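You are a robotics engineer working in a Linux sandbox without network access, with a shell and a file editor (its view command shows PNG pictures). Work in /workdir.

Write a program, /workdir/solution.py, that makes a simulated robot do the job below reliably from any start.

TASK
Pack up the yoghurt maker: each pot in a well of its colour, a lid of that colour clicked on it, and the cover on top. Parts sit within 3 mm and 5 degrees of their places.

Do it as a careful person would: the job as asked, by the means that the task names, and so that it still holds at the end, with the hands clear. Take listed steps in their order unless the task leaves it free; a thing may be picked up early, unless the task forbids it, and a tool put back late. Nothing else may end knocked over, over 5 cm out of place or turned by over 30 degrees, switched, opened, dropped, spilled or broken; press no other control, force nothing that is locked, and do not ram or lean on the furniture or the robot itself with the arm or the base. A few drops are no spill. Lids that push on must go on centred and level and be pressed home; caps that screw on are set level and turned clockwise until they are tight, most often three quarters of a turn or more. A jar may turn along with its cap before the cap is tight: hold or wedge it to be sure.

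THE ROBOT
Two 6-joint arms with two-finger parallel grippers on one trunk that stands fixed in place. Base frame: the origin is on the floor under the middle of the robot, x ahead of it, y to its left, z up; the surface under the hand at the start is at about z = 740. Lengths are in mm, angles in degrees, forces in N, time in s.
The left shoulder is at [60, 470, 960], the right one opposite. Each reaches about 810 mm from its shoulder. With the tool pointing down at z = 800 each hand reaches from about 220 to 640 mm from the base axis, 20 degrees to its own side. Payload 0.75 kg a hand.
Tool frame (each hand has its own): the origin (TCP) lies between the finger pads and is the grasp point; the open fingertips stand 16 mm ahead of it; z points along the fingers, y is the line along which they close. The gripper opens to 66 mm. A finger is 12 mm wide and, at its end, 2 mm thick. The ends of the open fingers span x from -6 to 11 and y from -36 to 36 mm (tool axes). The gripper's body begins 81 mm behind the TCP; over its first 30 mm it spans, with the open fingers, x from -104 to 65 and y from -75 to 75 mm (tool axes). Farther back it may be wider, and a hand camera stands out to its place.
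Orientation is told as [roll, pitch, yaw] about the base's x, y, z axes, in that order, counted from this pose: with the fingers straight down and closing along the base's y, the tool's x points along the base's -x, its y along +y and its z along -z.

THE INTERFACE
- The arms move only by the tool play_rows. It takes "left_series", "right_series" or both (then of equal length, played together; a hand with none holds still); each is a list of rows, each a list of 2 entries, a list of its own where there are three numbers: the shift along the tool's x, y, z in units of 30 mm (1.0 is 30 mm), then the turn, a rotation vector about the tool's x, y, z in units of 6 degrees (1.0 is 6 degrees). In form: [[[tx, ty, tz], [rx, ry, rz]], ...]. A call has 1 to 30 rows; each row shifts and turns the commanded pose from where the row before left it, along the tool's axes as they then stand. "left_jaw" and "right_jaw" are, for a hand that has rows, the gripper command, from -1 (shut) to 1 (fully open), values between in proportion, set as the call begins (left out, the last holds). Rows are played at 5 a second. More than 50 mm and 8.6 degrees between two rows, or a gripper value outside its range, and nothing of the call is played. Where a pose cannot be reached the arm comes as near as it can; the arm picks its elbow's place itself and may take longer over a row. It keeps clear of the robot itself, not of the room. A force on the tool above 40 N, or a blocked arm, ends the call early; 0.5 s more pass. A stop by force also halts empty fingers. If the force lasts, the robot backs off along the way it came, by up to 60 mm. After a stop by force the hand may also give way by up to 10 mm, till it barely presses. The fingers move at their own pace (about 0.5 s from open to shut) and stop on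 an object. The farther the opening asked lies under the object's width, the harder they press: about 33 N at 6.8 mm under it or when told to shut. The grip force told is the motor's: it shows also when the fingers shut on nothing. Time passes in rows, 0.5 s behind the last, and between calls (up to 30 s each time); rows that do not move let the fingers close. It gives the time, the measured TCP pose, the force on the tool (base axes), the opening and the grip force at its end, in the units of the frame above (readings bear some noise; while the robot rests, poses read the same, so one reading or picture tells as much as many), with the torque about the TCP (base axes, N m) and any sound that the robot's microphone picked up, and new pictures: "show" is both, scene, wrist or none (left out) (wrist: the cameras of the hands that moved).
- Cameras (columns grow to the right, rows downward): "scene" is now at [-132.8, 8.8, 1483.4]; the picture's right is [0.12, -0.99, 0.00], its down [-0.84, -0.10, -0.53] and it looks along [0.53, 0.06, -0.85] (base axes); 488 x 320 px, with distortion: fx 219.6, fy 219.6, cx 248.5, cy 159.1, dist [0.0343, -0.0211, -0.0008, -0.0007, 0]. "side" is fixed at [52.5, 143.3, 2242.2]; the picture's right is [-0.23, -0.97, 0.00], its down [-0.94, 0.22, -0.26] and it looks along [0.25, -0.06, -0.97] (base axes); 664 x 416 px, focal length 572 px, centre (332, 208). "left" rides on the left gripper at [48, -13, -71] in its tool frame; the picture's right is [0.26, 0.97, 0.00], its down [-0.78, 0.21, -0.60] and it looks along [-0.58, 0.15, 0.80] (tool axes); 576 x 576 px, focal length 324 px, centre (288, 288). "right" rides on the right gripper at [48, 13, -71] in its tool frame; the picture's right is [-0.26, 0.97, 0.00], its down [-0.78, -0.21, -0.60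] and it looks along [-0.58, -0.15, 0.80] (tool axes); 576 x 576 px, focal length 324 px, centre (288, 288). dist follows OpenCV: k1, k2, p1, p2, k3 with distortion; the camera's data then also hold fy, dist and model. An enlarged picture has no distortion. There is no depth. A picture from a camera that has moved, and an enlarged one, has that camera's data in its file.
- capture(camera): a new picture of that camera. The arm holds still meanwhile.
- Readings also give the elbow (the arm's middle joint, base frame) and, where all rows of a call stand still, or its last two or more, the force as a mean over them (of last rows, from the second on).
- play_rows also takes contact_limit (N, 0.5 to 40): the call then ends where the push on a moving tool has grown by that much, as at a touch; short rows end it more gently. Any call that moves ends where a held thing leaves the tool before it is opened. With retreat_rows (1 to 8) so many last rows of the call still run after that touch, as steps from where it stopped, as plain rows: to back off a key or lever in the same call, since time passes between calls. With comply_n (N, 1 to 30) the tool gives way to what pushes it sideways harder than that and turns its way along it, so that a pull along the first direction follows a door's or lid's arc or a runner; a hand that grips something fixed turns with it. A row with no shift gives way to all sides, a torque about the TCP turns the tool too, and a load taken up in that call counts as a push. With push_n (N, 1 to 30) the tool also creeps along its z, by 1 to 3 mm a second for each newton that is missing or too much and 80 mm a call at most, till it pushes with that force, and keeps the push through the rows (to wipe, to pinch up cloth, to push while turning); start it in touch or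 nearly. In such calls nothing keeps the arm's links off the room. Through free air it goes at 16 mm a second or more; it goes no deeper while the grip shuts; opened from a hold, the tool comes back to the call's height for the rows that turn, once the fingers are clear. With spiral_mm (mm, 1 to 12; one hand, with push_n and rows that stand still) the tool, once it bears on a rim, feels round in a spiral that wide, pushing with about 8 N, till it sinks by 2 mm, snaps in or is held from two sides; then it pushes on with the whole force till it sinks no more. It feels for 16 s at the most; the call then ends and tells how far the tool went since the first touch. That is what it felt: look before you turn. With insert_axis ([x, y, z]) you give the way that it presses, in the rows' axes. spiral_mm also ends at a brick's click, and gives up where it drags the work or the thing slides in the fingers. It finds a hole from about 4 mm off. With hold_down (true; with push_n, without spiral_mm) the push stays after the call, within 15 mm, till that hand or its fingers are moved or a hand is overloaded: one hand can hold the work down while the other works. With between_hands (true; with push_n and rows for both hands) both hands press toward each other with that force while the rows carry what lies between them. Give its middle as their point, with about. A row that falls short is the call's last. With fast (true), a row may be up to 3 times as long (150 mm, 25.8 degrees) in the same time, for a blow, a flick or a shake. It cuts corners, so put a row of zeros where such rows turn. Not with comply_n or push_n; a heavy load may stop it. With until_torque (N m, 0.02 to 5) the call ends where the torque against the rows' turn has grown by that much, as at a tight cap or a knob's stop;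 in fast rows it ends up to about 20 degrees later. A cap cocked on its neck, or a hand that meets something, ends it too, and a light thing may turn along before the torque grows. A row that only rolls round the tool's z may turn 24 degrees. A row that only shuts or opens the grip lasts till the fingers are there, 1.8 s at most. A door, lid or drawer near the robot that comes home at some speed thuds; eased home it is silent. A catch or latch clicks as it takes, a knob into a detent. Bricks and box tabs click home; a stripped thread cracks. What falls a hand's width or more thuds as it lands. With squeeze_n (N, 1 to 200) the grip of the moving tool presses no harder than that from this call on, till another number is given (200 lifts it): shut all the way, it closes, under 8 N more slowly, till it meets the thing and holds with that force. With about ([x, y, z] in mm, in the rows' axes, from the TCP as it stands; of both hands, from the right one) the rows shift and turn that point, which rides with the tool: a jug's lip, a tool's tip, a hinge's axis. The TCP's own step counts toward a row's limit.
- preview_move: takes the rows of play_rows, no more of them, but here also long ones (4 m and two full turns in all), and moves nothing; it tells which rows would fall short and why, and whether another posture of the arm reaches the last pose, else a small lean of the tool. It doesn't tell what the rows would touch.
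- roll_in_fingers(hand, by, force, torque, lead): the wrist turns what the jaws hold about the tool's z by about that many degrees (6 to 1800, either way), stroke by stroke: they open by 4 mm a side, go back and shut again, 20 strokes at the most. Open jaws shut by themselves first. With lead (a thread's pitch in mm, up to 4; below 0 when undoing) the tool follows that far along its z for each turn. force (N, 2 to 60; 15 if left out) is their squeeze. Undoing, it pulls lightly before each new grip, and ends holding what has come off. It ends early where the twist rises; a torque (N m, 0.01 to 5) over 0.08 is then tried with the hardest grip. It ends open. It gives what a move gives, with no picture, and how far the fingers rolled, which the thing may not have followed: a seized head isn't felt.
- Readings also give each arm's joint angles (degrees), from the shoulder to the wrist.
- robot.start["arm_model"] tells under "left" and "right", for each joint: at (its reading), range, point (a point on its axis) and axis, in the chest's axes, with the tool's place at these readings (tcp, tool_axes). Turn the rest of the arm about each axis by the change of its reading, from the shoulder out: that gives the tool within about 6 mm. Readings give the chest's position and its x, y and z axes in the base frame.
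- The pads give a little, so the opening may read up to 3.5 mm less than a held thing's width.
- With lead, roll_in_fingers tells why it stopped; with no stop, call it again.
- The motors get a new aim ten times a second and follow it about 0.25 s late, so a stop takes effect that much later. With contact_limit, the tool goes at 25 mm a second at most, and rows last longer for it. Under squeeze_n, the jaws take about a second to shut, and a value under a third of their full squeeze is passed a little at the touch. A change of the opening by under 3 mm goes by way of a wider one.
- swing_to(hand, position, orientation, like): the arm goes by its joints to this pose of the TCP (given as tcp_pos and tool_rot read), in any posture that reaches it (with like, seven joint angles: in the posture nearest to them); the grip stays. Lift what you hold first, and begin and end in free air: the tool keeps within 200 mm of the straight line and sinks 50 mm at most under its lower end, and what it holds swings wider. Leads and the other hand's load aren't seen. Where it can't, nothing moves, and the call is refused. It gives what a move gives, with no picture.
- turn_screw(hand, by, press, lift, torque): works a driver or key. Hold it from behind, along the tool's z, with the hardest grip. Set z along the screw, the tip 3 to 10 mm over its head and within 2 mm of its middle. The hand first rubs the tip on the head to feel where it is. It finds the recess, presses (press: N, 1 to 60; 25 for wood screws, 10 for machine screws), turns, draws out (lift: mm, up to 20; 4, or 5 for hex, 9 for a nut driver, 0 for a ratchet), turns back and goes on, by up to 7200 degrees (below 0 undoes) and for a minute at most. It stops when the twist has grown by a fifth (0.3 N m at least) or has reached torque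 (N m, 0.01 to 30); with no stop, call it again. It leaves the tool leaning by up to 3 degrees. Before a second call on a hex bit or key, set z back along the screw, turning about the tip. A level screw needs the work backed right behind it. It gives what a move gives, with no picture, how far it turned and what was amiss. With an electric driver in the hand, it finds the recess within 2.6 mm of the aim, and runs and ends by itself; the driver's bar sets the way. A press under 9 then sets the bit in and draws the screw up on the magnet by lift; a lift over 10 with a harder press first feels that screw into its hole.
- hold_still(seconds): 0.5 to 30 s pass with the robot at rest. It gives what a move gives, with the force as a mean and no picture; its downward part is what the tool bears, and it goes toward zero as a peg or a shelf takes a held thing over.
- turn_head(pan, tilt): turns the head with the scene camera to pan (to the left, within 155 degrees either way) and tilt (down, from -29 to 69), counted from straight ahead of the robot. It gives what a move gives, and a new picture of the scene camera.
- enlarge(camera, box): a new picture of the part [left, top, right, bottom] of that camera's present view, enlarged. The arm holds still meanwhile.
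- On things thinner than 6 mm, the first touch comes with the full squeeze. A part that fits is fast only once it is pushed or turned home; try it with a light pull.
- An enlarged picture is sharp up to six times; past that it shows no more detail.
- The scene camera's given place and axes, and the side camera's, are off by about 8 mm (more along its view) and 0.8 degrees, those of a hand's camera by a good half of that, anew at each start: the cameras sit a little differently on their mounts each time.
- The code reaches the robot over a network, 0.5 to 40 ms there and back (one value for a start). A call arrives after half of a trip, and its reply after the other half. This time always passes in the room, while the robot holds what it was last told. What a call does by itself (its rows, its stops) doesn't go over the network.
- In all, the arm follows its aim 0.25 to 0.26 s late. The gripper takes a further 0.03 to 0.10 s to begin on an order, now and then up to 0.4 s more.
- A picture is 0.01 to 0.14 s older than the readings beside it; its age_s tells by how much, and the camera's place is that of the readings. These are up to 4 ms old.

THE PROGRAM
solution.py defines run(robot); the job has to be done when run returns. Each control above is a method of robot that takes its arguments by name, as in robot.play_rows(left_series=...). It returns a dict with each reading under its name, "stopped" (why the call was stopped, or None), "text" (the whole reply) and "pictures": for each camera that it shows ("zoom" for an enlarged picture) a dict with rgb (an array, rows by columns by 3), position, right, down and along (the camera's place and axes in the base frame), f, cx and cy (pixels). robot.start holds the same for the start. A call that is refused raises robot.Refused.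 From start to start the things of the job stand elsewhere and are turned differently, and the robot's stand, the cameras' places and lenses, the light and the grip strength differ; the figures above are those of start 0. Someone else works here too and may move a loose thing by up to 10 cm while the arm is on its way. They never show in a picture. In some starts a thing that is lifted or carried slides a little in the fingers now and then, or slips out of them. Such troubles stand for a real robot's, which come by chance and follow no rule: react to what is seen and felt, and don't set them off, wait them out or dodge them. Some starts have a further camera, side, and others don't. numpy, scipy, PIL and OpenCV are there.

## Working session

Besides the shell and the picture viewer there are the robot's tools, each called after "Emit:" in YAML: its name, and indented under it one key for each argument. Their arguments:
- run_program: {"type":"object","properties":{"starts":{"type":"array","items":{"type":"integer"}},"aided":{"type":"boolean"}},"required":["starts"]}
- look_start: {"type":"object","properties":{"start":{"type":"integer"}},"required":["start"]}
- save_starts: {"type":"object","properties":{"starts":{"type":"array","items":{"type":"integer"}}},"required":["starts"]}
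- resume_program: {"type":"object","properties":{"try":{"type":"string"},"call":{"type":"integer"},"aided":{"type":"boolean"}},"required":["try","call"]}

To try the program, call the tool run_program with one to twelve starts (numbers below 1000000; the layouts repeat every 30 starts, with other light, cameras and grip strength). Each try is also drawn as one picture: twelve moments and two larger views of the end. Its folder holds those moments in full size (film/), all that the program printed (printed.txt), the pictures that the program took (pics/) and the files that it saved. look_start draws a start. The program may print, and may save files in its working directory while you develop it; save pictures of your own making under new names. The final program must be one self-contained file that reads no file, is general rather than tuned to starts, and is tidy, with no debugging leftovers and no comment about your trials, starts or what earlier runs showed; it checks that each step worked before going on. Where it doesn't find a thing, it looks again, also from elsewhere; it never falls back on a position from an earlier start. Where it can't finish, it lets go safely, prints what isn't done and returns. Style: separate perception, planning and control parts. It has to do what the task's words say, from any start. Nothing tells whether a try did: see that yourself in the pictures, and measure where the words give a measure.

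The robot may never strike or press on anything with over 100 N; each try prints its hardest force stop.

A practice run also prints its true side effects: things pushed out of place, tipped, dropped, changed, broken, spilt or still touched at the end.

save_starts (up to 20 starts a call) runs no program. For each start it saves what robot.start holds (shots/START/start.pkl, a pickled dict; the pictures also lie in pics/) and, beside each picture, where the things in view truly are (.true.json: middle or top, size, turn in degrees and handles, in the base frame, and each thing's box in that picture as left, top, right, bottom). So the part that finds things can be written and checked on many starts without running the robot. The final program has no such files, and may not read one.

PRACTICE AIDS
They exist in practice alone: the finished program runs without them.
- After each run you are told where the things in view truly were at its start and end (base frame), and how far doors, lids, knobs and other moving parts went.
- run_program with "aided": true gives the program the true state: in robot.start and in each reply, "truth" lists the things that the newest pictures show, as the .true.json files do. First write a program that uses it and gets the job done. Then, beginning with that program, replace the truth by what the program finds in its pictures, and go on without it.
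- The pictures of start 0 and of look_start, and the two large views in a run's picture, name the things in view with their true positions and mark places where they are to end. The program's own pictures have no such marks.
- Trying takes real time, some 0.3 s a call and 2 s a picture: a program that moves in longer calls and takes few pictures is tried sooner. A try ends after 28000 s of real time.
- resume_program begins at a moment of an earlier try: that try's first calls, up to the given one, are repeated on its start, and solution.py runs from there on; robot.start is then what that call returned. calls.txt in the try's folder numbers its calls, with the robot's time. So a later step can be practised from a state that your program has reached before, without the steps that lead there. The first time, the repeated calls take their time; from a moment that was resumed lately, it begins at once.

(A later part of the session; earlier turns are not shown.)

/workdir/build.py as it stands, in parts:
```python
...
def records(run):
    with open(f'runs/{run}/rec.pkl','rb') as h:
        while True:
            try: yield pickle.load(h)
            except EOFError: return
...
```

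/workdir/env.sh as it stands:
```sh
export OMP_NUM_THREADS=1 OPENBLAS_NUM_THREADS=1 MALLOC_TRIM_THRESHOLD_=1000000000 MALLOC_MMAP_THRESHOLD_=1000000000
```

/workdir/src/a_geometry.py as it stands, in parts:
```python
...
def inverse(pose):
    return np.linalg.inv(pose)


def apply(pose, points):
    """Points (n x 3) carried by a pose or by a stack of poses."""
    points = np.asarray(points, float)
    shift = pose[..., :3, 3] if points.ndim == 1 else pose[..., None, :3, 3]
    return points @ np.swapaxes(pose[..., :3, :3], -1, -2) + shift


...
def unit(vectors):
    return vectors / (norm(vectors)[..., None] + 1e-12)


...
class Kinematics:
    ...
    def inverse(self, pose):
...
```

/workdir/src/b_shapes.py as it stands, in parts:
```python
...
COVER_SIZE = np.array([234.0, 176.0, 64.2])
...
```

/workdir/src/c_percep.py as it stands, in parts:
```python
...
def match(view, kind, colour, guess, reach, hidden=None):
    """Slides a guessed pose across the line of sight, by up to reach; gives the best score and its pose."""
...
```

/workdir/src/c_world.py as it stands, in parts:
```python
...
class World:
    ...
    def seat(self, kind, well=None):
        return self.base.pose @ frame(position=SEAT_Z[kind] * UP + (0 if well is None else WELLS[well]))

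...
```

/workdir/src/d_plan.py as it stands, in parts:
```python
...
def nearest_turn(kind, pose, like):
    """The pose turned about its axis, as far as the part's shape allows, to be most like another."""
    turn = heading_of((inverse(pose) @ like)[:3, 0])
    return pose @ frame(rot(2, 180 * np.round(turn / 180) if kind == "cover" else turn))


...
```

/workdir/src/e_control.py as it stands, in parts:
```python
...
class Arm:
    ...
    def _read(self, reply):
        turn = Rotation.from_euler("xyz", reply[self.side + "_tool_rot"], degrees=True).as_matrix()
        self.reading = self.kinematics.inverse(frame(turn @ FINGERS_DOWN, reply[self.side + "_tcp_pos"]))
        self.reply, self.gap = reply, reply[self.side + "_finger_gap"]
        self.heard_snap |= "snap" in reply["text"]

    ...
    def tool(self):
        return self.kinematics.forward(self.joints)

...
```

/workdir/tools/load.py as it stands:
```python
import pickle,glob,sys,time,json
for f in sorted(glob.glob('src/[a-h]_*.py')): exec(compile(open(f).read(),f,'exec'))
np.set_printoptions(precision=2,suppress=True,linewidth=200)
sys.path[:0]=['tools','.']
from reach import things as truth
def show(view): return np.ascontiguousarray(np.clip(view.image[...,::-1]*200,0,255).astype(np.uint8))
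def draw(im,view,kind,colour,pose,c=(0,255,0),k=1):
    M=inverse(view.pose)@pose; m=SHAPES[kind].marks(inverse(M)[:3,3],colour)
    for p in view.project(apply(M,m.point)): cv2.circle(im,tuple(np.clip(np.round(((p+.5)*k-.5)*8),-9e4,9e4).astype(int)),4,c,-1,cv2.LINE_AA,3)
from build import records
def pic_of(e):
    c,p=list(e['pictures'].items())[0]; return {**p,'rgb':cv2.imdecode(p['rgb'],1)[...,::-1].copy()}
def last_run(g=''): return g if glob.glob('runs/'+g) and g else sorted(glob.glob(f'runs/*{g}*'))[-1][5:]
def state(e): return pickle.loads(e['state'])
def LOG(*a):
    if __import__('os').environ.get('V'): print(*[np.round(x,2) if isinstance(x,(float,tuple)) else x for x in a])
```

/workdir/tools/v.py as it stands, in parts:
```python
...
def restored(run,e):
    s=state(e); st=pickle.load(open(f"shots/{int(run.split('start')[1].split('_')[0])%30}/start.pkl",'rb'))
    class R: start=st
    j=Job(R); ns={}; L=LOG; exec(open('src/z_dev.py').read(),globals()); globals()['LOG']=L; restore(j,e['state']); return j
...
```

```bash
cd /workdir && . ./env.sh && cat > tools/t12.py <<'E'
exec(open('tools/v.py').read().split("if __name__")[0])
import os,re,glob
for run in sorted(os.path.basename(p) for g in sys.argv[1:] for p in glob.glob('runs/'+g)):
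    if not os.path.exists(f'runs/{run}/log.txt'): continue
    L=[int(l.split()[0]) for l in open(f'runs/{run}/log.txt') if re.match(r' *\d+   cover ',l)]
    if not L: continue
    R={e['n']:e for e in records(run) if any(last-7<e['n']<=last for last in L)}
    for last in L:
        s=''
        for n in (last-6,last-5,last-4,last-3,last-2,last):
            e=R[n]; j=restored(run,e); arm=[a for a in j.arms if a.load][0]; arm._read(e); P=arm.tool@inverse(arm.grip); g=nearest_turn('cover',j.world.seat('cover'),P); D=inverse(g)@P; c=COVER_SIZE*[.5,.5,0]
            v=apply(D,c)-c if n<last else D[:3,3]
            s+=' |%5.1f%5.1f%5.1f'%tuple(v)
        d=g[:3,:3]@unit(np.array([1.,1,0])); r=unit((P[:3,3]-arm.kinematics.shoulder)*[1,1,0])
        print(run[:3]+run[9:],s,'rad %.1f'%(d@r),flush=True)
E
timeout 550 python tools/t12.py '033*' '034*' '035*'
```

```text
033130  | -6.2 -5.9  1.6 |  0.4  2.5 -1.5 |  0.7  2.7 -2.1 |  0.7  2.7 -2.2 |  0.6  0.5 -1.7 |  0.3  1.0 -0.7 rad 0.8
033131  | -5.6 -5.3  3.5 |  0.9  0.1 -0.9 |  1.2  0.5 -1.0 |  1.5  0.5 -0.6 |  1.2  0.5  0.2 |  0.5  0.1 -0.3 rad 1.0
033132  | -5.7 -6.1  4.3 |  1.3 -0.3 -0.4 |  3.0  1.2  1.5 |  3.0  1.0  1.3 |  1.4  1.6  0.2 |  1.8  1.1 -0.9 rad 0.2
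033133  | -5.8 -6.7  3.9 |  1.1  1.6  1.9 |  1.5  2.1  1.7 |  1.6  1.8  1.5 |  1.0  1.6  1.0 | -0.0 -0.5  0.7 rad 1.0
033134  | -5.6 -6.6  0.9 |  1.7 -0.1 -0.2 |  1.5 -0.4 -0.5 |  1.8  0.0 -0.3 |  1.4 -0.3 -0.3 |  0.2 -0.3 -1.0 rad 1.0
033135  | -6.4 -5.5  2.6 |  1.7  1.1  1.0 |  1.2  1.0 -0.2 |  1.4  0.8 -0.3 |  1.1  0.3 -0.1 | -0.3 -1.5 -0.6 rad 0.9
033136  | -5.6 -6.4  2.6 |  0.8 -0.7  0.9 |  1.1 -1.0 -0.4 |  1.1 -0.8  0.1 |  0.1 -0.6  0.2 | -0.2 -0.6  0.2 rad 0.3
033137  | -6.5 -6.6  2.8 |  1.2  3.3 -0.6 |  1.2  3.3 -1.5 |  1.4  3.5 -1.6 | -0.2  1.6 -2.0 |  0.0  1.0 -0.1 rad 1.0
033138  | -6.6 -7.2  1.6 |  1.2  2.6 -0.7 |  0.1  2.4 -2.5 |  1.3  2.2 -2.0 |  0.5  1.4 -2.1 |  0.3  0.6 -1.2 rad 1.0
033139  | -6.4 -7.0 -0.9 |  0.9  2.0  3.4 |  0.8  1.8  0.3 |  1.0  2.4 -0.9 | -0.7  0.3 -0.7 | -0.6 -0.2  0.2 rad 1.0
033140  | -6.3 -5.6  2.3 |  1.0  1.5  1.4 |  1.1  1.4  1.0 |  1.4  1.3  0.9 |  1.1  1.2  0.6 | -0.4 -0.6 -0.6 rad 1.0
033141  | -5.1 -7.5  1.8 |  3.4  5.0  6.1 |  5.0  5.8  5.1 |  4.6  4.9  9.0 |  1.8  2.2  8.3 |  0.8  0.5  7.3 rad 1.0
033141  | -6.7 -6.4  3.0 | -0.0  2.7 -0.4 |  0.2  2.4 -1.3 |  0.2  2.6 -1.4 |  0.3  1.0 -0.4 | -0.4 -0.2 -0.1 rad 1.0
034142  | -5.8 -5.1  3.7 |  1.0  3.4  1.4 |  1.0  3.2  0.6 |  0.7  3.6  0.1 |  0.0  1.1  0.2 | -0.6  0.5 -0.4 rad 1.0
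034143  | -5.1 -5.8  3.7 |  0.7  0.9 -0.8 |  0.6  1.4 -1.1 |  0.5  1.4 -1.0 |  0.2  0.8 -0.3 | -0.3  0.4 -0.4 rad 0.9
034144  | -6.3 -5.5  4.5 |  1.0  1.1 -0.6 |  1.0  1.2 -1.4 |  1.1  1.7 -1.3 |  0.9  0.7  0.0 |  0.8  0.4 -0.4 rad 1.0
034145  | -6.0 -6.5  1.2 |  0.8  1.7 -0.2 |  0.9  1.9 -0.9 |  1.1  2.3 -0.8 |  0.6  1.0 -0.4 |  0.4  0.5 -0.4 rad 1.0
034146  | -5.5 -6.2  2.7 |  1.0  2.0 -0.6 |  1.0  2.5 -0.8 |  1.4  2.2 -1.0 |  1.2  2.1 -0.6 | -0.2  0.8 -0.9 rad 1.0
034147  | -6.9 -6.0  2.4 |  0.9  0.1  0.3 |  1.3  0.1  1.0 |  1.8 -0.0  1.7 |  1.1 -0.1  0.9 |  0.3  0.6  0.3 rad -0.1
034148  | -5.5 -5.6  5.2 |  0.2  1.5 -0.4 |  0.1  2.4 -0.7 |  0.6  1.8 -0.9 |  0.6  0.2 -0.8 | -0.5 -0.2 -0.8 rad 1.0
034149  | -5.6 -5.8 -0.4 |  0.4  2.0  3.3 | -0.2  2.1 -0.0 |  0.4  1.6  0.3 |  0.2  1.7  0.3 | -0.1  0.2 -0.9 rad 1.0
034150  | -6.1 -5.3  0.9 | -0.4 -0.2 -1.4 | -0.6  0.0 -2.4 |  0.3  0.3 -0.8 |  0.6  0.6  0.1 |  0.4  0.9  0.3 rad 0.2
034151  | -5.7 -5.3  3.1 |  0.6  1.6 -0.4 |  0.3  1.9 -0.7 |  0.3  2.4 -1.0 | -0.5  1.9 -0.7 | -0.2  0.2 -0.7 rad 0.9
034152  | -5.9 -7.0  2.1 |  1.4  0.4 -0.4 |  1.3  0.6 -0.5 |  1.9  0.6 -0.3 |  1.6  0.4  0.5 |  0.3 -1.0  0.5 rad 1.0
034153  | -6.7 -6.5  1.2 |  0.8  1.7  0.6 |  1.0  1.1 -0.4 |  1.1  1.5 -0.4 |  1.4  1.0  1.0 |  0.9  0.3  0.3 rad 1.0
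035154  | -5.3 -6.3 -0.3 |  1.7  1.4 -0.3 |  2.3  1.5  1.9 |  2.2  2.6  4.2 |  1.3  2.5  2.0 |  0.2  2.0 -1.8 rad 0.0
035155  | -5.6 -6.5  4.1 |  0.8  2.4  2.0 |  1.0  1.7  1.5 |  1.2  1.4  1.0 |  0.9  1.0  0.0 |  0.1 -0.3  0.1 rad 1.0
035156  | -5.6 -6.1  3.2 |  2.8  0.8  0.4 |  2.3  1.1 -0.7 |  2.4  1.4 -0.8 |  1.1  0.6 -0.5 | -0.1  0.2 -0.9 rad 1.0
035157  | -4.6 -5.9  2.7 |  0.8  2.5  1.0 |  0.8  1.6 -0.1 |  1.0  1.8  0.0 |  0.4  1.4 -1.0 | -0.5  0.4  0.9 rad 1.0
035158  | -5.6 -5.4  3.3 |  2.2 -0.3 -0.0 |  2.5 -0.1 -0.1 |  2.4  0.5  0.5 |  1.3  0.8  0.4 | -0.5 -0.2 -0.8 rad 1.0
035159  | -6.4 -6.7  3.4 |  1.6  0.9 -0.5 |  1.5  0.8  0.0 |  1.4  1.0 -0.0 |  1.1  0.9 -0.8 |  1.6  0.6 -0.6 rad 0.1
035160  | -6.0 -6.0  4.3 |  0.9  2.1 -0.9 |  0.7  2.1 -1.4 |  0.9  2.3 -1.4 |  0.5  0.6 -1.3 | -0.4  0.4 -0.7 rad 0.8
035161  | -6.0 -6.6  3.0 |  1.8 -0.1  0.4 |  1.7  0.3  0.3 |  2.0  0.3  0.3 |  1.1  0.8  0.5 |  0.9  0.8  0.0 rad 1.0
035162  | -5.8 -6.2  3.2 |  0.5 -0.7  0.0 |  3.1 -0.5  2.5 |  2.3  1.1  3.3 |  2.8  2.0  3.3 |  3.4  1.4  2.5 rad 0.2
035162  | -5.8 -5.7  3.1 |  4.0  0.9  4.2 |  3.9  1.1  7.5 |  2.8  0.8  2.5 |  3.3  0.6  2.9 |  1.1  0.6  2.2 rad 0.2
035163  | -5.2 -6.6  1.3 |  0.7  1.4  1.3 |  0.7  1.2 -2.4 |  0.9  1.4 -2.3 |  0.3  0.8 -2.3 | -1.0 -0.6 -1.4 rad 1.0
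035165  | -5.3 -5.7  2.4 |  2.9  1.6  1.2 |  2.8  1.9  1.2 |  2.8  1.4  1.0 |  2.1  0.6 -0.0 | -0.2 -1.1 -1.4 rad 0.9
```

```bash
cd /workdir && awk '$1>=370' runs/035_start162/log.txt | cut -c1-170 | head -40; echo; cat runs/036*/log.txt | grep -v "look\|settled" | cut -c1-150 | head -70
```

```text
371   in hand [-0.18  0.16 -0.   -0.05 -0.03  0.14] (0.82 0.90) 56.00
371   look 0.1s 1 base [ 0.1 -0.2 -0.1]
372   settled 0 [-0.01  0.42  0.18]
373   enter [-0.34  0.43  1.17]
375   pressed 14 [-0.37  0.33 -0.18] True
380   look 0.3s 2 blue lid [ 0.1 -0.2  0.1]
380   left [ -0.    -0.   132.91   0.23  -0.62  -0.  ] True
382   look 0.4s 6 UNSEEN red lid yellow lid [-0.4 -0.3  0.1] yellow lid [-0.4 -0.3  0.1] blue lid [-0.4 -0.3  0.1] red lid [-0.4 -0.3  0.1] blue lid [-0.4 -0.3  0.1]
384   look 0.2s 2 red lid [-0.2  0.7  0.1]
384 MOVE left cover None False 1.39 20.00
386   look 0.1s 1 cover [-2.  -4.9  3.1]
389   look 0.2s 1 cover [ 0.   0.5 -0. ]
392   gap 13.90 [-1.03 -0.96  0.46] [533.57 284.3  745.45] 0.02
394   in hand [ 0.12  0.93 -0.03 -1.02  0.44  0.51] (0.79 0.84) 13.90
394     lids [[0.7, 0.9, -0.6], [-0.9, 0.6, -0.1]]
394   look 0.4s 0 UNSEEN base
396   in hand [ 0.13 -0.65  0.06  1.03  0.39 -0.28] (0.78 0.77) 13.90
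396     lids [[-0.0, -0.5, 0.3], [-0.7, -0.1, -0.3]]
396   look 0.3s 0 UNSEEN base
398   settled 1 [-0.24  0.76 -0.65]
406   cover [-0.03 -0.59  0.26  3.44  1.44  2.51]
408   in hand [ 0.01  0.76 -0.02 -0.65  0.12 -0.28] (0.78 0.83) 13.80
408     lids [[0.9, 0.4, -0.6], [-1.0, 0.3, 0.4]]
408   look 0.3s 0 UNSEEN base
410   in hand [ 0.02 -0.14 -0.14  0.17 -0.04 -0.1 ] (0.78 0.84) 13.80
410     lids [[0.8, 0.3, -0.4], [-0.6, -0.0, -0.1]]
410   look 0.4s 0 UNSEEN base
414   settled 3 [ 0.79 -0.43 -1.6 ]
424   cover [-0.09 -0.27  0.2   1.07  0.63  2.21]
429   look 0.2s 1 cover [-1.  -0.6 -0. ]
429   left [  -0.03    0.03 -179.92    0.21   -0.03    2.18] True
430 END []

396   in hand [ 0.13  1.06 -0.07 -1.62 -0.14  1.48] (0.77 0.57) 13.70
396     lids [[1.1, -0.1, -0.7], [-0.8, 0.2, 0.0]]
398   in hand [ 0.2   0.2   0.06 -0.49  0.24  0.18] (0.76 0.54) 13.70
398     lids [[0.9, -0.1, -0.7], [-0.7, 0.1, -0.4]]
408 TRIAL (4 0) ([-0.3 -0.6  0.   6.5 -0.9  3.9] [-0. -0.  6.])
409      (-5 -5) ([-0.1 -1.1  0.4  7.  -0.7  4. ] [ 4. -1.  8.])
410      (5 5) ([-0.2 -1.  -0.1  7.3 -1.   3.9] [ 1. -5. 10.])
411      (-5 -5) ([ 0.  -1.1  0.4  7.1 -0.8  3.9] [ 6. -2.  9.])
412      (0 0) ([ 0.  -1.1  0.1  7.4 -1.2  3.8] [-0.  1.  7.])
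414   END ([-0.  -1.1 -0.   7.4 -1.1  3.8] [-0.  3.  7.])
416   in hand [-0.1  -0.17  0.04  0.2  -0.11  0.18] (0.76 0.57) 13.70
416     lids [[0.8, -0.2, -1.0], [-1.2, -0.0, -0.2]]
418   in hand [-0.    0.16  0.03 -0.31  0.    0.05] (0.77 0.49) 13.70
418     lids [[0.8, 0.2, -0.6], [-1.0, 0.4, 0.0]]
433 TRIAL (-4 0) ([-0.2 -0.4  0.1 -2.9 -0.9  4. ] [ 4. -3.  6.])
434      (-5 -5) ([ 0.  -0.5  0.4 -0.6 -1.7  4.3] [-8. 11.  0.])
435      (5 5) ([-0.4 -0.3 -0.4  3.3 -0.   3.5] [-6.  5.  0.])
436      (-5 -5) ([ 0.3 -0.6  0.2  1.2 -1.5  3.1] [-0.  6. -1.])
437      (0 0) ([ 0.1 -0.2  0.2  0.9 -1.   2.6] [-6.  7.  1.])
439   END ([ 0.4  0.3  0.  -0.6  0.  -0.1] [-6.  6. -1.])
441   in hand [-0.13  0.66 -0.02 -0.78 -0.06  0.09] (0.75 0.58) 13.70
441     lids [[1.4, -0.3, -0.6], [-0.7, 0.0, 0.2]]
443   in hand [-0.07  0.22 -0.01 -0.32 -0.11 -0.01] (0.74 0.50) 13.70
443     lids [[1.0, -0.1, -0.8], [-0.8, 0.1, -0.1]]
451 TRIAL (0 4) ([-0.3 -1.3  0.1  5.   3.6  7.9] [-0. -1.  6.])
452      (-5 -5) ([-0.3 -1.7  0.3  5.6  2.8  7.9] [0. 3. 9.])
453      (5 5) ([-0.7 -1.3 -0.1  8.5  0.4  7.8] [-6.  4.  5.])
454      (-5 -5) ([-0.5 -1.3  0.6  6.  -2.6  7.9] [-4.  8.  3.])
455      (0 0) ([-0.9 -1.6 -0.1  6.7 -3.8  7.8] [ 1. -4.  8.])
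457   END ([-0.8 -1.5 -0.1  6.1 -3.3  7.8] [ 2. -5.  8.])
459   in hand [-0.09  1.14 -0.01 -0.97 -0.07 -0.23] (0.77 0.60) 13.70
459     lids [[0.5, -0.2, -0.5], [-1.4, 0.1, 0.1]]
461   in hand [-0.02  0.9  -0.03 -1.72 -0.26  0.45] (0.74 0.52) 13.70
461     lids [[1.2, 0.3, -1.2], [-0.8, 0.3, -0.3]]
471 TRIAL (0 -4) ([-0.7 -1.1 -0.3  3.9 -7.4  8.1] [ 5. -7. 10.])
472      (-5 -5) ([-0.8 -1.7 -0.1  4.5 -7.8  8. ] [ 6. -5. 10.])
473      (5 5) ([-1.1 -1.4 -1.1  4.6 -8.3  7.8] [-0. -4.  9.])
474      (-5 -5) ([-0.9 -1.8 -0.2  4.  -6.8  8. ] [ 5. -2.  8.])
475      (0 0) ([-0.6 -1.3 -0.8  2.5 -5.4  7.7] [-5.  4.  6.])
477   END ([-0.5 -1.  -0.8  2.3 -5.3  7.6] [-3. -0.  9.])
479   in hand [-0.05  1.23 -0.02 -1.23  0.11 -0.03] (0.75 0.59) 13.70
479     lids [[1.0, -0.3, -0.7], [-0.9, -0.0, 0.0]]
481   in hand [-0.11  0.25  0.03 -0.47 -0.2   0.11] (0.74 0.51) 13.70
481     lids [[0.9, 0.0, -1.1], [-1.0, 0.1, -0.3]]
491 TRIAL (4 -4) ([-0.1 -0.7  0.1  4.3 -4.3  7.9] [-5.  5.  5.])
492      (-5 -5) ([-0.5 -1.7  0.4  5.  -4.1  7.8] [ 5. -4. 13.])
493      (5 5) ([-0.6 -1.4 -0.4  4.8 -3.7  7.9] [-2.  0.  6.])
494      (-5 -5) ([-0.4 -1.4 -0.1  3.5 -3.1  8. ] [2. 2. 7.])
495      (0 0) ([-0.3 -1.3 -0.2  3.1 -2.5  7.9] [-4.  5.  6.])
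497   END ([-0.3 -1.1 -0.3  3.1 -2.4  7.9] [-2.  3.  7.])
499   in hand [-0.13  1.53 -0.02 -2.14 -0.14  0.25] (0.73 0.58) 13.70
499     lids [[1.0, -0.2, -0.5], [-0.8, -0.0, 0.0]]
501   in hand [-0.11 -0.07  0.01  0.08 -0.19  0.04] (0.73 0.59) 13.70
501     lids [[0.9, 0.1, -0.8], [-1.1, 0.2, -0.1]]
511 TRIAL (-4 4) ([-0.3 -1.3 -0.2 -0.3  2.3  8.1] [-2.  1.  6.])
512      (-5 -5) ([ 0.1 -1.2 -0.4  1.1 -1.1  6. ] [-6.  9.  3.])
513      (5 5) ([-0.1 -0.6 -0.6  1.6 -1.   1.8] [-10.   8.   1.])
514      (-5 -5) ([-0.2 -0.7  0.   1.4 -2.   1.5] [-6. 10. -0.])
515      (0 0) ([-0.2 -0.5 -0.2  1.8 -1.5  1.4] [-9.  8.  2.])
517   END ([-0.1 -0.3 -0.1  1.3 -1.   0.3] [-1. -2.  3.])
519   in hand [-0.04  0.19 -0.01  0.7   0.26 -0.84] (0.75 0.53) 13.70
519     lids [[0.8, -0.2, -0.7], [-1.3, 0.2, 0.0]]
521   in hand [-0.09  0.94 -0.08 -1.93 -0.36  0.61] (0.72 0.54) 13.70
521     lids [[1.3, -0.1, -0.7], [-1.1, 0.1, 0.4]]
535 TRIAL (7 0) ([-0.1 -0.1  0.2  6.6  0.2  3.8] [-5.  7.  3.])
536      (-5 -5) ([-0.4 -0.4  0.6  0.1 -0.8  4. ] [ 8. -8.  0.])
537      (5 5) ([-0.5 -0.4 -0.   3.2 -0.1  4. ] [-7.  5.  3.])
538      (-5 -5) ([-0.5 -0.6  0.5  2.1 -1.3  3.9] [-1.  5.  3.])
539      (0 0) ([-0.2 -0.4  0.   0.8 -1.6  4. ] [-4.  6.  3.])
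541   END ([-0.1 -0.4 -0.1  0.6 -1.4  4.1] [-2.  6.  3.])
```

```bash
cd /workdir && cat src/c_world*
```

```text
# ======================================================================================
# Perception: the map of the table
# ======================================================================================

STOCK = {("cover", BLUE): 1, **{(kind, colour): 2 for kind in ("pot", "lid") for colour in (RED, YELLOW, BLUE)}}
SEAT_Z = {"pot": WELL_FLOOR_Z, "lid": WELL_FLOOR_Z + LID_SEAT_Z, "cover": DECK_Z}
PATCH_Z = {"pot": 35.0, "lid": 10.0, "cover": 75.0}  # the height of the middle of a part's colour
MOVED_BY = 130.0
NEAR = 380.0  # only from nearer than this does a part's size in the picture tell its height


@dataclass(eq=False)
class Thing:
    kind: str
    colour: int
    pose: np.ndarray
    doubt: float  # how far off the pose may be, in mm
    lost: bool = False
    held: bool = False
    packed: bool = False

    def __str__(self):
        return f"{COLOURS[self.colour]} {self.kind}" if self.kind in ("pot", "lid") else self.kind

    @property
    def sort(self):
        return self.kind, self.colour

    @property
    def solids(self):
        return [(self.pose, solid) for solid in SHAPES[self.kind].solids]

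    @property
    def opaque(self):
        return self.solids[self.kind == "cover":]

    @property
    def points(self):
        return apply(self.pose, edge_points(self.kind))

    @property
    def middle(self):
        return apply(self.pose, SHAPES[self.kind].height / 2 * UP)

    @property
    def fallen(self):
        return tilt_of(self.pose) > 45

    @property
    def clicked(self):
        return self.packed and self.kind == "lid"

    def lose(self):
        self.lost, self.held, self.packed = True, False, False


def edge_points(kind):
    return np.vstack([solid.edge_points() for solid in SHAPES[kind].solids])


def top_of(kind, pose):
    return apply(pose, SHAPES[kind].height * UP)


def tilt_of(pose):
    return angle_between(pose[:3, 2], UP)


def levelled(kind, pose):
    """The pose set upright, or squarely upside down, about the part's top."""
    axis = UP if pose[2, 2] > 0 else -UP
    return frame(turn_onto(pose[:3, 2], axis) @ pose[:3, :3], top_of(kind, pose) - SHAPES[kind].height * axis)


def resting(kind, rotation, place):
    """The pose of a part, turned this way, whose middle is above a place and whose lowest point is level with it."""
    pose = frame(rotation, place - rotation[:, 2] * SHAPES[kind].height / 2)
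    return shifted(pose, (place[2] - apply(pose, edge_points(kind))[:, 2].min()) * UP)


def overturned(kind):
    """The change of pose that puts a part upside down and leaves its outline as it is."""
    return frame(rot(0, 180), SHAPES[kind].solids[0].top * UP)


def attitudes(kind):
    """The ways in which a fallen part may lie, apart from those that look alike."""
    if kind == "cover":
        return [rot(2, yaw) @ rot(0, roll) @ rot(1, pitch) for yaw in range(0, 180, 15)
                for roll, pitch in ((0, 0), (-18, 0), (18, 0), (0, -15), (0, 15))]
    tilts = np.arange(0, 181 if kind == "pot" else 91, 18)
    return [rot(2, yaw) @ rot(1, tilt) for tilt in tilts
            for yaw in np.linspace(0, 360, 1 + int(19 * np.sin(np.radians(tilt))), endpoint=False)]


def squared(kind, pose):
    """A part's pose in the tool frame once the closing fingers have centred and squared it."""
    up, across = unit(pose[:3, 2] * [1, 0, 1]), np.array([0, 1, 0])
    return frame(np.c_[np.cross(across, up), across, up], top_of(kind, pose) * [1, 0, 1] - SHAPES[kind].height * up)


def sight_load(view, load, tool, grip):
    """Looks for a part in the fingers, where it may have slid or swung about their closing line."""
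    kind, colour, held = load.kind, load.colour, tool @ inverse(grip)
    kept = fit(view, kind, colour, held, [0.3, 2, 0.2, 3, 0.5, 3], 2.5)
    if kept.support > (0.8 if kind == "lid" else 0.65):
        return kept

    def credit(sighting):
        """Poses far apart may show much the same outline, so the lesser change is preferred."""
        change = pose_to_twist(inverse(held) @ sighting.pose)
        return sighting.merit - 0.005 * norm(change[:3]) - 0.01 * norm(change[3:])

    guesses = [swung(tool, rot(1, swing), GRIP_POINT) @ frame(position=slide * UP) @ inverse(grip)
               for swing in (0, -10, 10, -20, 20, -35, 35) for slide in (0, 8, 16, 24)]
    guesses = [held, *shortlist(view, kind, colour, guesses, 12, 6)]
    moved = max((fit(view, kind, colour, tool @ squared(kind, inverse(tool) @ guess), [3, 5, 0.2, 5, 2, 5], reach)
                 for guess in guesses for reach in (1.5, 3)), key=credit)
    return moved if credit(moved) > credit(kept) + 0.05 else kept


def right_way_round(view, lid, hidden):
    """A lid's outline is the same either way up, but its open side shows a bright rim round a shaded hollow."""
    eye = apply(inverse(lid), view.eye) - LID_HEIGHT / 2 * UP
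    sees_top = eye[2] > 0
    face = LID_HEIGHT * sees_top * UP
    rings = np.array([apply(lid, spokes(36) * (LID_RADIUS - inset) + face) for inset in (2.1, 6.2)])
    pixels = view.pixels(rings)
    shows = view.holds(pixels).all(0) & ~hidden(rings[0], view.eye) & ~hidden(rings[1], view.eye)
    if shows.sum() < 12 or abs(unit(eye)[2]) < 0.45 or norm(eye) > 300:
        return lid
    rim, within = np.log(sample(view.image, pixels).sum(-1) + 0.05)[:, shows]
    contrast = np.median(rim - within)
    return lid @ overturned("lid") if (contrast > 0.3 if sees_top else contrast < 0.1) else lid


def glimpsed(thing, sighting):
    """Whether the little that a load leaves to be seen of the base's rings is enough to tell a small shift."""
    shift = norm(apply(sighting.pose, WELLS) - apply(thing.pose, WELLS)).max()
    return thing.kind == "base" and sighting.shown > 0.025 and sighting.support > 0.65 and shift < 8


def hider(solids):
    """Makes a test of which points these solids, each with its pose, hide from an eye."""
    solids = [(inverse(pose), solid) for pose, solid in solids]

    def hidden(points, eye):
        result = np.zeros(len(points), bool)
        for to_local, solid in solids:
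            result |= solid.hides(apply(to_local, points), apply(to_local, eye), 2.5)
        return result

    return hidden


def distance_to(solids, points):
    """The distance of each point from the nearest of these solids."""
    nearest = np.full(points.shape[:-1], 1e3)
    for pose, solid in solids:
        nearest = np.minimum(nearest, solid.distance(apply(inverse(pose), points)))
    return nearest


class World:
    """Where the things are."""

    def __init__(self):
        self.base, self.things, self.boards = None, [], []
        self.vacant = []  # kinds and places that a close look proved wrong; they are less readily believed again
        self.table = outline(grid(*WORK_AREA.T))

    def others(self, *without):
        return [thing for thing in [self.base, *self.things] if thing not in without]

    def solids(self, *without):
        return [solid for thing in self.others(*without) for solid in thing.solids]

    def ground(self, points):
        """Height of the table or board under each point."""
        on_board = distance_to(self.boards, points * [1, 1, 0] + (TABLE_Z + 1) * UP) < 0
        return TABLE_Z + BOARD_SIZE[2] * on_board

    def relief(self, points, margin, without):
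        """Height of the tallest thing that may be within a margin of each point."""
        heights = np.where(points[..., 0] < STAND_FRONT, STAND_TOP, TABLE_Z)
        bodies = [(thing.points, 1.5 * thing.doubt) for thing in self.others(without)]
        for body, slack in bodies + [(apply(pose, box.edge_points()), 0) for pose, box in self.boards]:
            heights = np.maximum(heights, body[:, 2].max() * (beyond(outline(body), points) < margin + slack))
        return heights

    def overhang(self, points):
        """How far points stick out over the known table's back and ends, where walls and the leaflet may be."""
        return beyond(self.table[self.table[:, 0] > -0.9], points)

    def mark_out_table(self):
        """The table is known to reach as far as the things that stand on it."""
        bodies = [apply(pose, solid.edge_points()) for pose, solid in self.solids() + self.boards]
        self.table = outline(np.vstack(bodies))

    def seat(self, kind, well=None):
        return self.base.pose @ frame(position=SEAT_Z[kind] * UP + (0 if well is None else WELLS[well]))

    def mouth(self, well):
        """The seat for a lid, on the pot as it stands in its well."""
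        seat = self.seat("lid", well)
        offset = (top_of("pot", self.packed("pot", well).pose) - seat[:3, 3]) * [1, 1, 0]
        return shifted(seat, unit(offset) * min(0.7 * norm(offset), WELL_RADIUS - POT_RADIUS))

    def sits(self, thing, well):
        """Whether a thing sits in its place in the base, as far as a look can tell."""
        offset = (inverse(self.seat(thing.kind, well)) @ thing.pose)[:3, 3]
        return not thing.lost and norm(offset[:2]) < 8 and abs(offset[2]) < 6 and tilt_of(thing.pose) < 6

    def packed(self, kind, well):
        """The thing that was packed in this place, if any."""
        seat = self.seat(kind, well)[:2, 3]
        return next((thing for thing in self.things
                     if thing.kind == kind and thing.packed and norm(thing.pose[:2, 3] - seat) < 20), None)

    def open_wells(self, kind):
        """The places that still lack a part of this kind; the cover's place is None."""
        return [well for well in ([None] if kind == "cover" else range(len(WELLS))) if not self.packed(kind, well)]

    def stage(self):
        """The kind of part whose turn it is; None once all are packed."""
        return next((kind for kind in ("pot", "lid", "cover") if self.open_wells(kind)), None)

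    def on_base(self, thing):
        return beyond(outline(self.base.points), thing.middle) < 0

    def rests(self, kind, poses, *without):
        """Whether a part at each of these poses would lie on something and in nothing."""
        solids = [solid for thing in self.others(*without) if not thing.lost for solid in thing.solids]
        points, middles = apply(poses, edge_points(kind)), apply(poses, SHAPES[kind].height / 2 * UP)
        above_ground = (points[..., 2] - self.ground(points)).min(-1)
        return ((distance_to(solids, middles) > (-35 if kind == "cover" else -5)) & (above_ground > -12)
                & (np.minimum(above_ground, distance_to(solids, points).min(-1)) < 14))

    def missing(self, kind, colour):
        known = sum(thing.sort == (kind, colour) and not thing.lost for thing in self.things)
        return STOCK.get((kind, colour), 0) - known

    @property
    def lacking(self):
        """How many things are nowhere to be seen."""
        return self.base.lost + sum(self.missing(*sort) for sort in STOCK)

    def vacate(self, thing):
        """Takes a thing as lost because a close look missed it."""
        self.vacant.append((thing.kind, thing.middle))
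        thing.lose()

    def disproofs(self, thing):
        return sum(kind == thing.kind and norm(place - thing.middle) < 25 for kind, place in self.vacant)

    def place(self, thing, pose, doubt):
        """Notes where a thing is; what is in the base moves with it."""
        if thing is self.base:
            for content in self.things:
                if self.on_base(content) and not content.held:
                    content.pose = pose @ inverse(thing.pose) @ content.pose
        elif thing not in self.things:
            self.things.append(thing)
        thing.pose, thing.doubt, thing.lost = pose, doubt, False


class Mapper:
    """Keeps the map up to date from one view."""

    def __init__(self, world, view, doubt_per_mm, hand=()):
        self.world, self.view, self.doubt_per_mm, self.hand = world, view, doubt_per_mm, hand
        self.confirmed = []

    def update(self, *wanted):
        """Checks the wanted and the loose things that are in view, then seeks the missing; gives those seen."""
        for thing in sorted(self.world.others(), key=lambda thing: thing.lost):
            in_view = self.view.holds(self.view.pixels(thing.middle), -150 * (thing.kind == "base"))
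            if not in_view or thing.held or not (thing in wanted or (self.plain(thing.middle) and not thing.packed)):
                continue
            if thing.lost and thing.kind != "base":
                self.accept(copy(thing), self.sight(thing, 25))
            else:
                self.check(thing, thing in wanted)
        if self.world.base in wanted and self.world.base not in self.confirmed:
            self.follow_lids()
        while self.discover() and self.world.lacking:
            pass
        for kind, colour in STOCK:
            if self.world.missing(kind, colour):
                self.seek_fallen(kind, colour)
        return self.confirmed

    def doubt(self, pose):
        return self.doubt_per_mm * norm(pose[:3, 3] - self.view.eye)

    def near(self, pose):
        return bool(norm(pose[:3, 3] - self.view.eye) < NEAR)

    def plain(self, point):
        """Whether the line of sight is steep enough to tell how far off a point is."""
        return unit(self.view.eye - point)[2] > 0.4

    def hider(self, thing, *without):
        others = [other for other in self.world.others(thing, *without) if not other.lost]
        return hider([*self.hand, *(solid for other in others for solid in other.opaque
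                                    if (thing.kind, other.kind) != ("cover", "base"))])

    def standing(self, kind, colour, pixel, yaw=0):
        """A part that stands on the table where its colour shows at a pixel."""
        foot = self.view.at_height(pixel, TABLE_Z + BOARD_SIZE[2] / 2 + PATCH_Z[kind]) - PATCH_Z[kind] * UP
        return Thing(kind, colour, frame(rot(2, yaw), foot), 0)

    def overlaps(self, thing, other):
        """Whether the middle of either thing shows within the other's outline."""
        eye = self.view.eye
        return any(hider(a.opaque)(2 * b.middle[None] - eye, eye)[0] for a, b in ((thing, other), (other, thing)))

    def sight(self, thing, reach, *without):
        """Looks for a thing within reach of where it is thought to be; takes it as level unless it plainly is not."""
        view, kind, guess, hidden = self.view, thing.kind, thing.pose, self.hider(thing, *without)
        if reach:
            top, was = top_of(kind, align(view, kind, thing.colour, guess, reach, hidden)), top_of(kind, guess)
            guess = shifted(guess, view.at_height(view.pixels(top), was[2]) - was)
        lean, turn = {"base": (0.1, 1), "cover": (3, 8)}.get(kind, (8, 1))
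        whole = view.holds(view.pixels(top_of(kind, guess) + 25 * spokes(4))).all()
        rise = 5 if self.near(guess) and whole else 0.5
        if kind == "base" or (kind == "cover" and thing.packed):
            return fit(view, kind, thing.colour, levelled(kind, guess), [0.1, 0.1, turn, 10, 10, 0.5], 4, hidden)
        free = fit(view, kind, thing.colour, guess, [lean, lean, turn, 10, 10, rise], 4, hidden)
        slant = min(tilt_of(free.pose), 180 - tilt_of(free.pose))
        if free.support < 0.3 or slant > (45 if kind == "lid" else 15):
            return free
        level = fit(view, kind, thing.colour, levelled(kind, free.pose), [0.1, 0.1, turn, 5, 5, rise],
                    2 + slant / 10, hidden)
        seen_so_before = thing.doubt < 1.2 and slant > 8 and angle_between(free.pose[:3, 2], thing.pose[:3, 2]) < 5
        leeway = 0.1 if kind == "cover" else -0.03 if seen_so_before else 0.03
        return level if slant < 3 or level.support > free.support - leeway else free

    def mistaken(self, thing, sighting):
        """Whether a standing pot or lid explains a sighting better, as the ends of these parts look much alike."""
        seen = Thing(thing.kind, thing.colour, sighting.pose, 0)
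        rivals = {"lid": ["pot"], "pot": ["lid", "pot"] if seen.fallen else ["lid"]}.get(thing.kind, [])
        for kind in rivals * (not thing.packed):
            rival = self.standing(kind, thing.colour, self.view.pixels(seen.middle))
            second = self.sight(rival, 45, thing)
            rival.pose = second.pose
            needed = 0.65 if kind == "pot" else max(sighting.support + 0.12, 0.65)
            if (second.shown > 0.2 and second.support > needed and tilt_of(rival.pose) < 15
                    and self.overlaps(seen, rival) and self.world.rests(kind, rival.pose, thing)):
                return True
        return False

    def enter(self, thing, pose, doubt):
        if thing.kind == "lid":
            pose = right_way_round(self.view, pose, self.hider(thing))
        self.world.place(thing, pose, doubt)

    def check(self, thing, wanted):
        """Confirms a thing where it is thought to be, or takes it as lost if it plainly is not there."""
        least_shown, best_support = 0.08 if thing.kind == "base" else 0.35, 0
        for reach in [0] if thing.packed else [2 * (self.doubt(thing.pose) + thing.doubt) + 4, 25, 0]:
            sighting = self.sight(thing, reach)
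            best_support = max(best_support, sighting.support)
            seen = (sighting.shown > least_shown and sighting.support > 0.5) or glimpsed(thing, sighting)
            exposed = sighting.shown > 2 * least_shown
            if seen or not (wanted or exposed):
                break
        suspect = thing.fallen or any(self.world.missing(kind, thing.colour) for kind in ("pot", "lid"))
        if suspect and self.mistaken(thing, sighting):
            thing.lose()
        elif seen:
            self.confirm(thing, sighting, wanted)
        elif exposed and best_support < 0.25 and not self.veiled(thing):
            if self.near(thing.pose):
                self.world.vacate(thing)
            thing.lose()

    def confirm(self, thing, sighting, wanted):
        self.confirmed.append(thing)
        doubt = self.doubt(thing.pose) / sighting.shown ** 0.5
        moved = norm(top_of(thing.kind, sighting.pose) - top_of(thing.kind, thing.pose))
        better = wanted or thing.lost or moved > 2 * (doubt + thing.doubt) + 2 or doubt < 1.5 * thing.doubt
        if better and not thing.clicked:
            self.enter(thing, sighting.pose, doubt)

    def follow_lids(self):
        """Where the base's rings cannot be made out, the lids on its pots tell how far the map is off."""
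        base = self.world.base
        sightings = [(lid, self.sight(lid, 12)) for lid in self.world.things if lid.clicked and not base.lost]
        shifts = [top_of("lid", sighting.pose) - top_of("lid", lid.pose) for lid, sighting in sightings
                  if sighting.shown > 0.4 and sighting.support > 0.6 and tilt_of(sighting.pose) < 5]
        shifts = [shift for shift in shifts if abs(shift[2]) < 3]
        LOG("    lids", np.round(shifts, 1).tolist())
        if shifts:
            error = np.sum(shifts, axis=0) * [1, 1, 0] / (len(shifts) + 0.7)
            self.world.place(base, shifted(base.pose, error), base.doubt)

    def veiled(self, thing):
        """Whether a thing is seen through the cover, or is a part that stands behind the load."""
        screens = [other.solids[0] for other in self.world.others(thing)
                   if other.kind == "cover" or (other.held and thing.kind != "base")]
        return hider(screens)(np.array([thing.middle, top_of(thing.kind, thing.pose)]), self.view.eye).any()

    def patches(self, colour):
        """The middle pixels and areas of the patches of a colour that no known thing explains."""
        view, base = self.view, self.world.base
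        bodies = [apply(pose, solid.edge_points()) for thing in self.world.things
                  if thing.colour == colour and not thing.lost for pose, solid in thing.opaque]
        bodies += [apply(base.pose, well + Cylinder(RING_RADIUS, DECK_Z, RING_Z).edge_points())
                   for well, ring in zip(WELLS, WELL_COLOURS) if ring == colour]
        strange = np.ones(view.size[::-1], np.uint8)
        for body in bodies:
            points = apply(inverse(view.pose), body)
            if points[:, 2].min() > 0:
                cv2.fillConvexPoly(strange, cv2.convexHull(np.int32(np.clip(view.project(points), -9999, 9999))), 0)
        strange = cv2.erode(strange, np.ones((7, 7))) * (view.maps[colour] > 0.5)
        _, _, sizes, middles = cv2.connectedComponentsWithStats(strange)
        for pixel, size in zip(middles[1:], sizes[1:, cv2.CC_STAT_AREA]):
            place = view.at_height(pixel, TABLE_Z + 40)
            area = size * (apply(inverse(view.pose), place)[2] / view.focal) ** 2
            if 350 < area < 30000 and self.plain(place) and beyond(self.world.table, place) < MOVED_BY:
                yield pixel, area

    def identity(self, found):
        """Which thing a find may be: a lost one, a new one, or one that stood close by; or None."""
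        alike = sorted((thing for thing in self.world.things if thing.sort == found.sort),
                       key=lambda thing: norm(thing.middle - found.middle))
        if self.world.missing(*found.sort):
            return next((thing for thing in alike if thing.lost), found)
        return next((thing for thing in alike if not (thing.held or thing.packed or thing in self.confirmed)
                     and norm(thing.middle - found.middle) < MOVED_BY), None)

    def accept(self, found, sighting):
        """Enters a find in the map if it is credible."""
        found.pose = sighting.pose
        thing = self.identity(found)
        kin = [other for other in self.world.others(thing)
               if other.colour == found.colour and not (other.lost or other.packed)]
        if not thing or any(self.overlaps(found, other) and norm(found.middle - other.middle) < 60 for other in kin):
            return False
        unexpected = found.kind == "cover" or not (thing.lost or thing is found)
        disproofs = self.world.disproofs(found)
        if (sighting.shown < 0.4 or sighting.support < min(0.6 + 0.12 * (unexpected + disproofs), 0.85)
                or (disproofs and not self.near(found.pose))
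                or not self.world.rests(found.kind, found.pose) or self.mistaken(found, sighting)):
            return False
        self.enter(thing, found.pose, self.doubt(found.pose))
        thing.packed = thing.kind == "pot" and any(self.world.sits(thing, well) and WELL_COLOURS[well] == thing.colour
                                                   for well in self.world.open_wells("pot"))
        self.confirmed.append(thing)
        return True

    def discover(self):
        """Explains strange patches by upright things that are missing or were moved there; tells whether it did."""
        view, candidates = self.view, []
        for colour in (RED, YELLOW, BLUE):
            for pixel, area in self.patches(colour):
                for kind in PATCH_Z if area < 3000 else ("pot", "lid"):
                    for yaw in range(0, 180, 20 if kind == "cover" else 180):
                        found = self.standing(kind, colour, pixel, yaw)
                        if self.identity(found):
                            candidates.append((self.sight(found, 40), found))
        count = len(self.confirmed)
        for sighting, found in sorted(candidates, key=lambda candidate: -candidate[0].merit):
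            found.pose = sighting.pose
            if sighting.support > 0.4 and self.identity(found):
                if not self.near(found.pose):
                    foot, top = found.pose[:3, 3], top_of(found.kind, found.pose)
                    rest = self.world.ground(foot) if tilt_of(found.pose) < 5 else TABLE_Z + 5
                    found.pose = shifted(found.pose, view.at_height(view.pixels(top), top[2] + rest - foot[2]) - top)
                self.accept(found, self.sight(found, 0))
        return len(self.confirmed) > count

    def seek_fallen(self, kind, colour):
        """Tries a missing part, from close by, in the base's open seats and in every attitude."""
        view, world = self.view, self.world
        found = Thing(kind, colour, np.eye(4), 0)
        hidden, rotations = self.hider(found), np.array(attitudes(kind))
        middle = SHAPES[kind].height - (HANDLE_SIZE[2] if kind == "cover" else SHAPES[kind].height) / 2
        seats = [shifted(world.seat(kind, well), 4 * UP) for well in world.open_wells(kind)]
        guesses = shortlist(view, kind, colour, filter(self.near, seats), 10, 2, hidden)
        for pixel, _ in sorted(self.patches(colour), key=lambda patch: -patch[1])[:3]:
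            poses = np.vstack([frame(rotations, view.at_height(pixel, TABLE_Z + z) - middle * rotations[..., 2])
                               for z in range(10, 150, 18)])
            if self.near(poses[-1]):
                guesses += shortlist(view, kind, colour, poses[world.rests(kind, poses)], 16, 6, hidden)
        spread = [12, 12, 8 if kind == "cover" else 1, 10, 10, 10]
        sightings = [fit(view, kind, colour, guess, spread, 5, hidden) for guess in guesses]
        if kind == "pot":
            sightings += [fit(view, kind, colour, sighting.pose @ overturned(kind), spread, 3, hidden)
                          for sighting in sightings if sighting.support > 0.5]
        for sighting in sorted(sightings, key=lambda sighting: -sighting.merit):
            end_on = abs(unit(inverse(sighting.pose)[:3, 3] - SHAPES[kind].height / 2 * UP)[2])
            unclear = tilt_of(sighting.pose) > 15 and (end_on < 0.3 or sighting.shown < 0.55)
            if unclear or self.accept(found, sighting):
                break


# ======================================================================================
# Perception: calibration of the joints' offsets and the cameras' mounts
# ======================================================================================

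BASE_SPREAD = np.array([0.03, 0.03, 3, 20, 20, 0.3])
JOINT_SPREAD = np.array([1.0, 0.7, 0.7, 1.5, 1.5, 3.0])
HAND_MOUNT_SPREAD = np.array([0.4, 0.4, 0.4, 4, 4, 6])
SCENE_MOUNT_SPREAD = np.array([0.7, 0.7, 0.7, 7, 7, 12])
MODEL_NOISE = np.array([0.05, 0.05, 0.05, 0.2, 0.2, 0.2])


class Fix:
    """A sighting kept in the camera's own frame, so that it can be held against any calibration."""

    def __init__(self, view, sighting):
        self.pose = inverse(view.pose) @ sighting.pose
        spread = inverse(sighting.weight + 1e-6 * np.eye(6)) + np.diag(MODEL_NOISE ** 2)
        self.whiten = np.linalg.cholesky(inverse(spread)).T

    def misfit(self, camera, pose):
        return self.whiten @ pose_to_twist(inverse(camera @ self.pose) @ pose)


def solve(misfits, spread):
    """The most likely unknowns, given their spread about zero and the misfits that they leave."""
    return spread * least_squares(lambda x: np.r_[misfits(x * spread), x], np.zeros(len(spread)),
                                  loss="soft_l1", f_scale=3.0, ftol=1e-5).x


def calibrate_arms(fingers, shots, base):
    """Gives the base's pose, and each arm's joint offsets and camera mount.

    For each arm, fingers holds a fix of its fingers, and shots pairs of joint readings and a fix of the base.
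    """

    def unpack(x):
        return base @ twist_to_pose(x[:6]), {arm: (own[:6], arm.told_mount @ twist_to_pose(own[6:]))
                                             for arm, own in zip(shots, x[6:].reshape(-1, 12))}

    def misfits(x):
        true_base, arms = unpack(x)
        found = []
        for arm, (offsets, mount) in arms.items():
            found += [fingers[arm].misfit(mount, np.eye(4))] if arm in fingers else []
            found += [fix.misfit(arm.kinematics.forward(reading + offsets) @ mount, true_base)
                      for reading, fix in shots[arm]]
        return np.concatenate(found)

    return unpack(solve(misfits, np.r_[BASE_SPREAD, np.tile(np.r_[JOINT_SPREAD, HAND_MOUNT_SPREAD], len(shots))]))


def calibrate_scene(camera, fix, base):
    """The correction of the scene camera's pose that puts its fix on the base's known pose."""
    return twist_to_pose(solve(lambda x: fix.misfit(camera @ twist_to_pose(x), base), SCENE_MOUNT_SPREAD))
```

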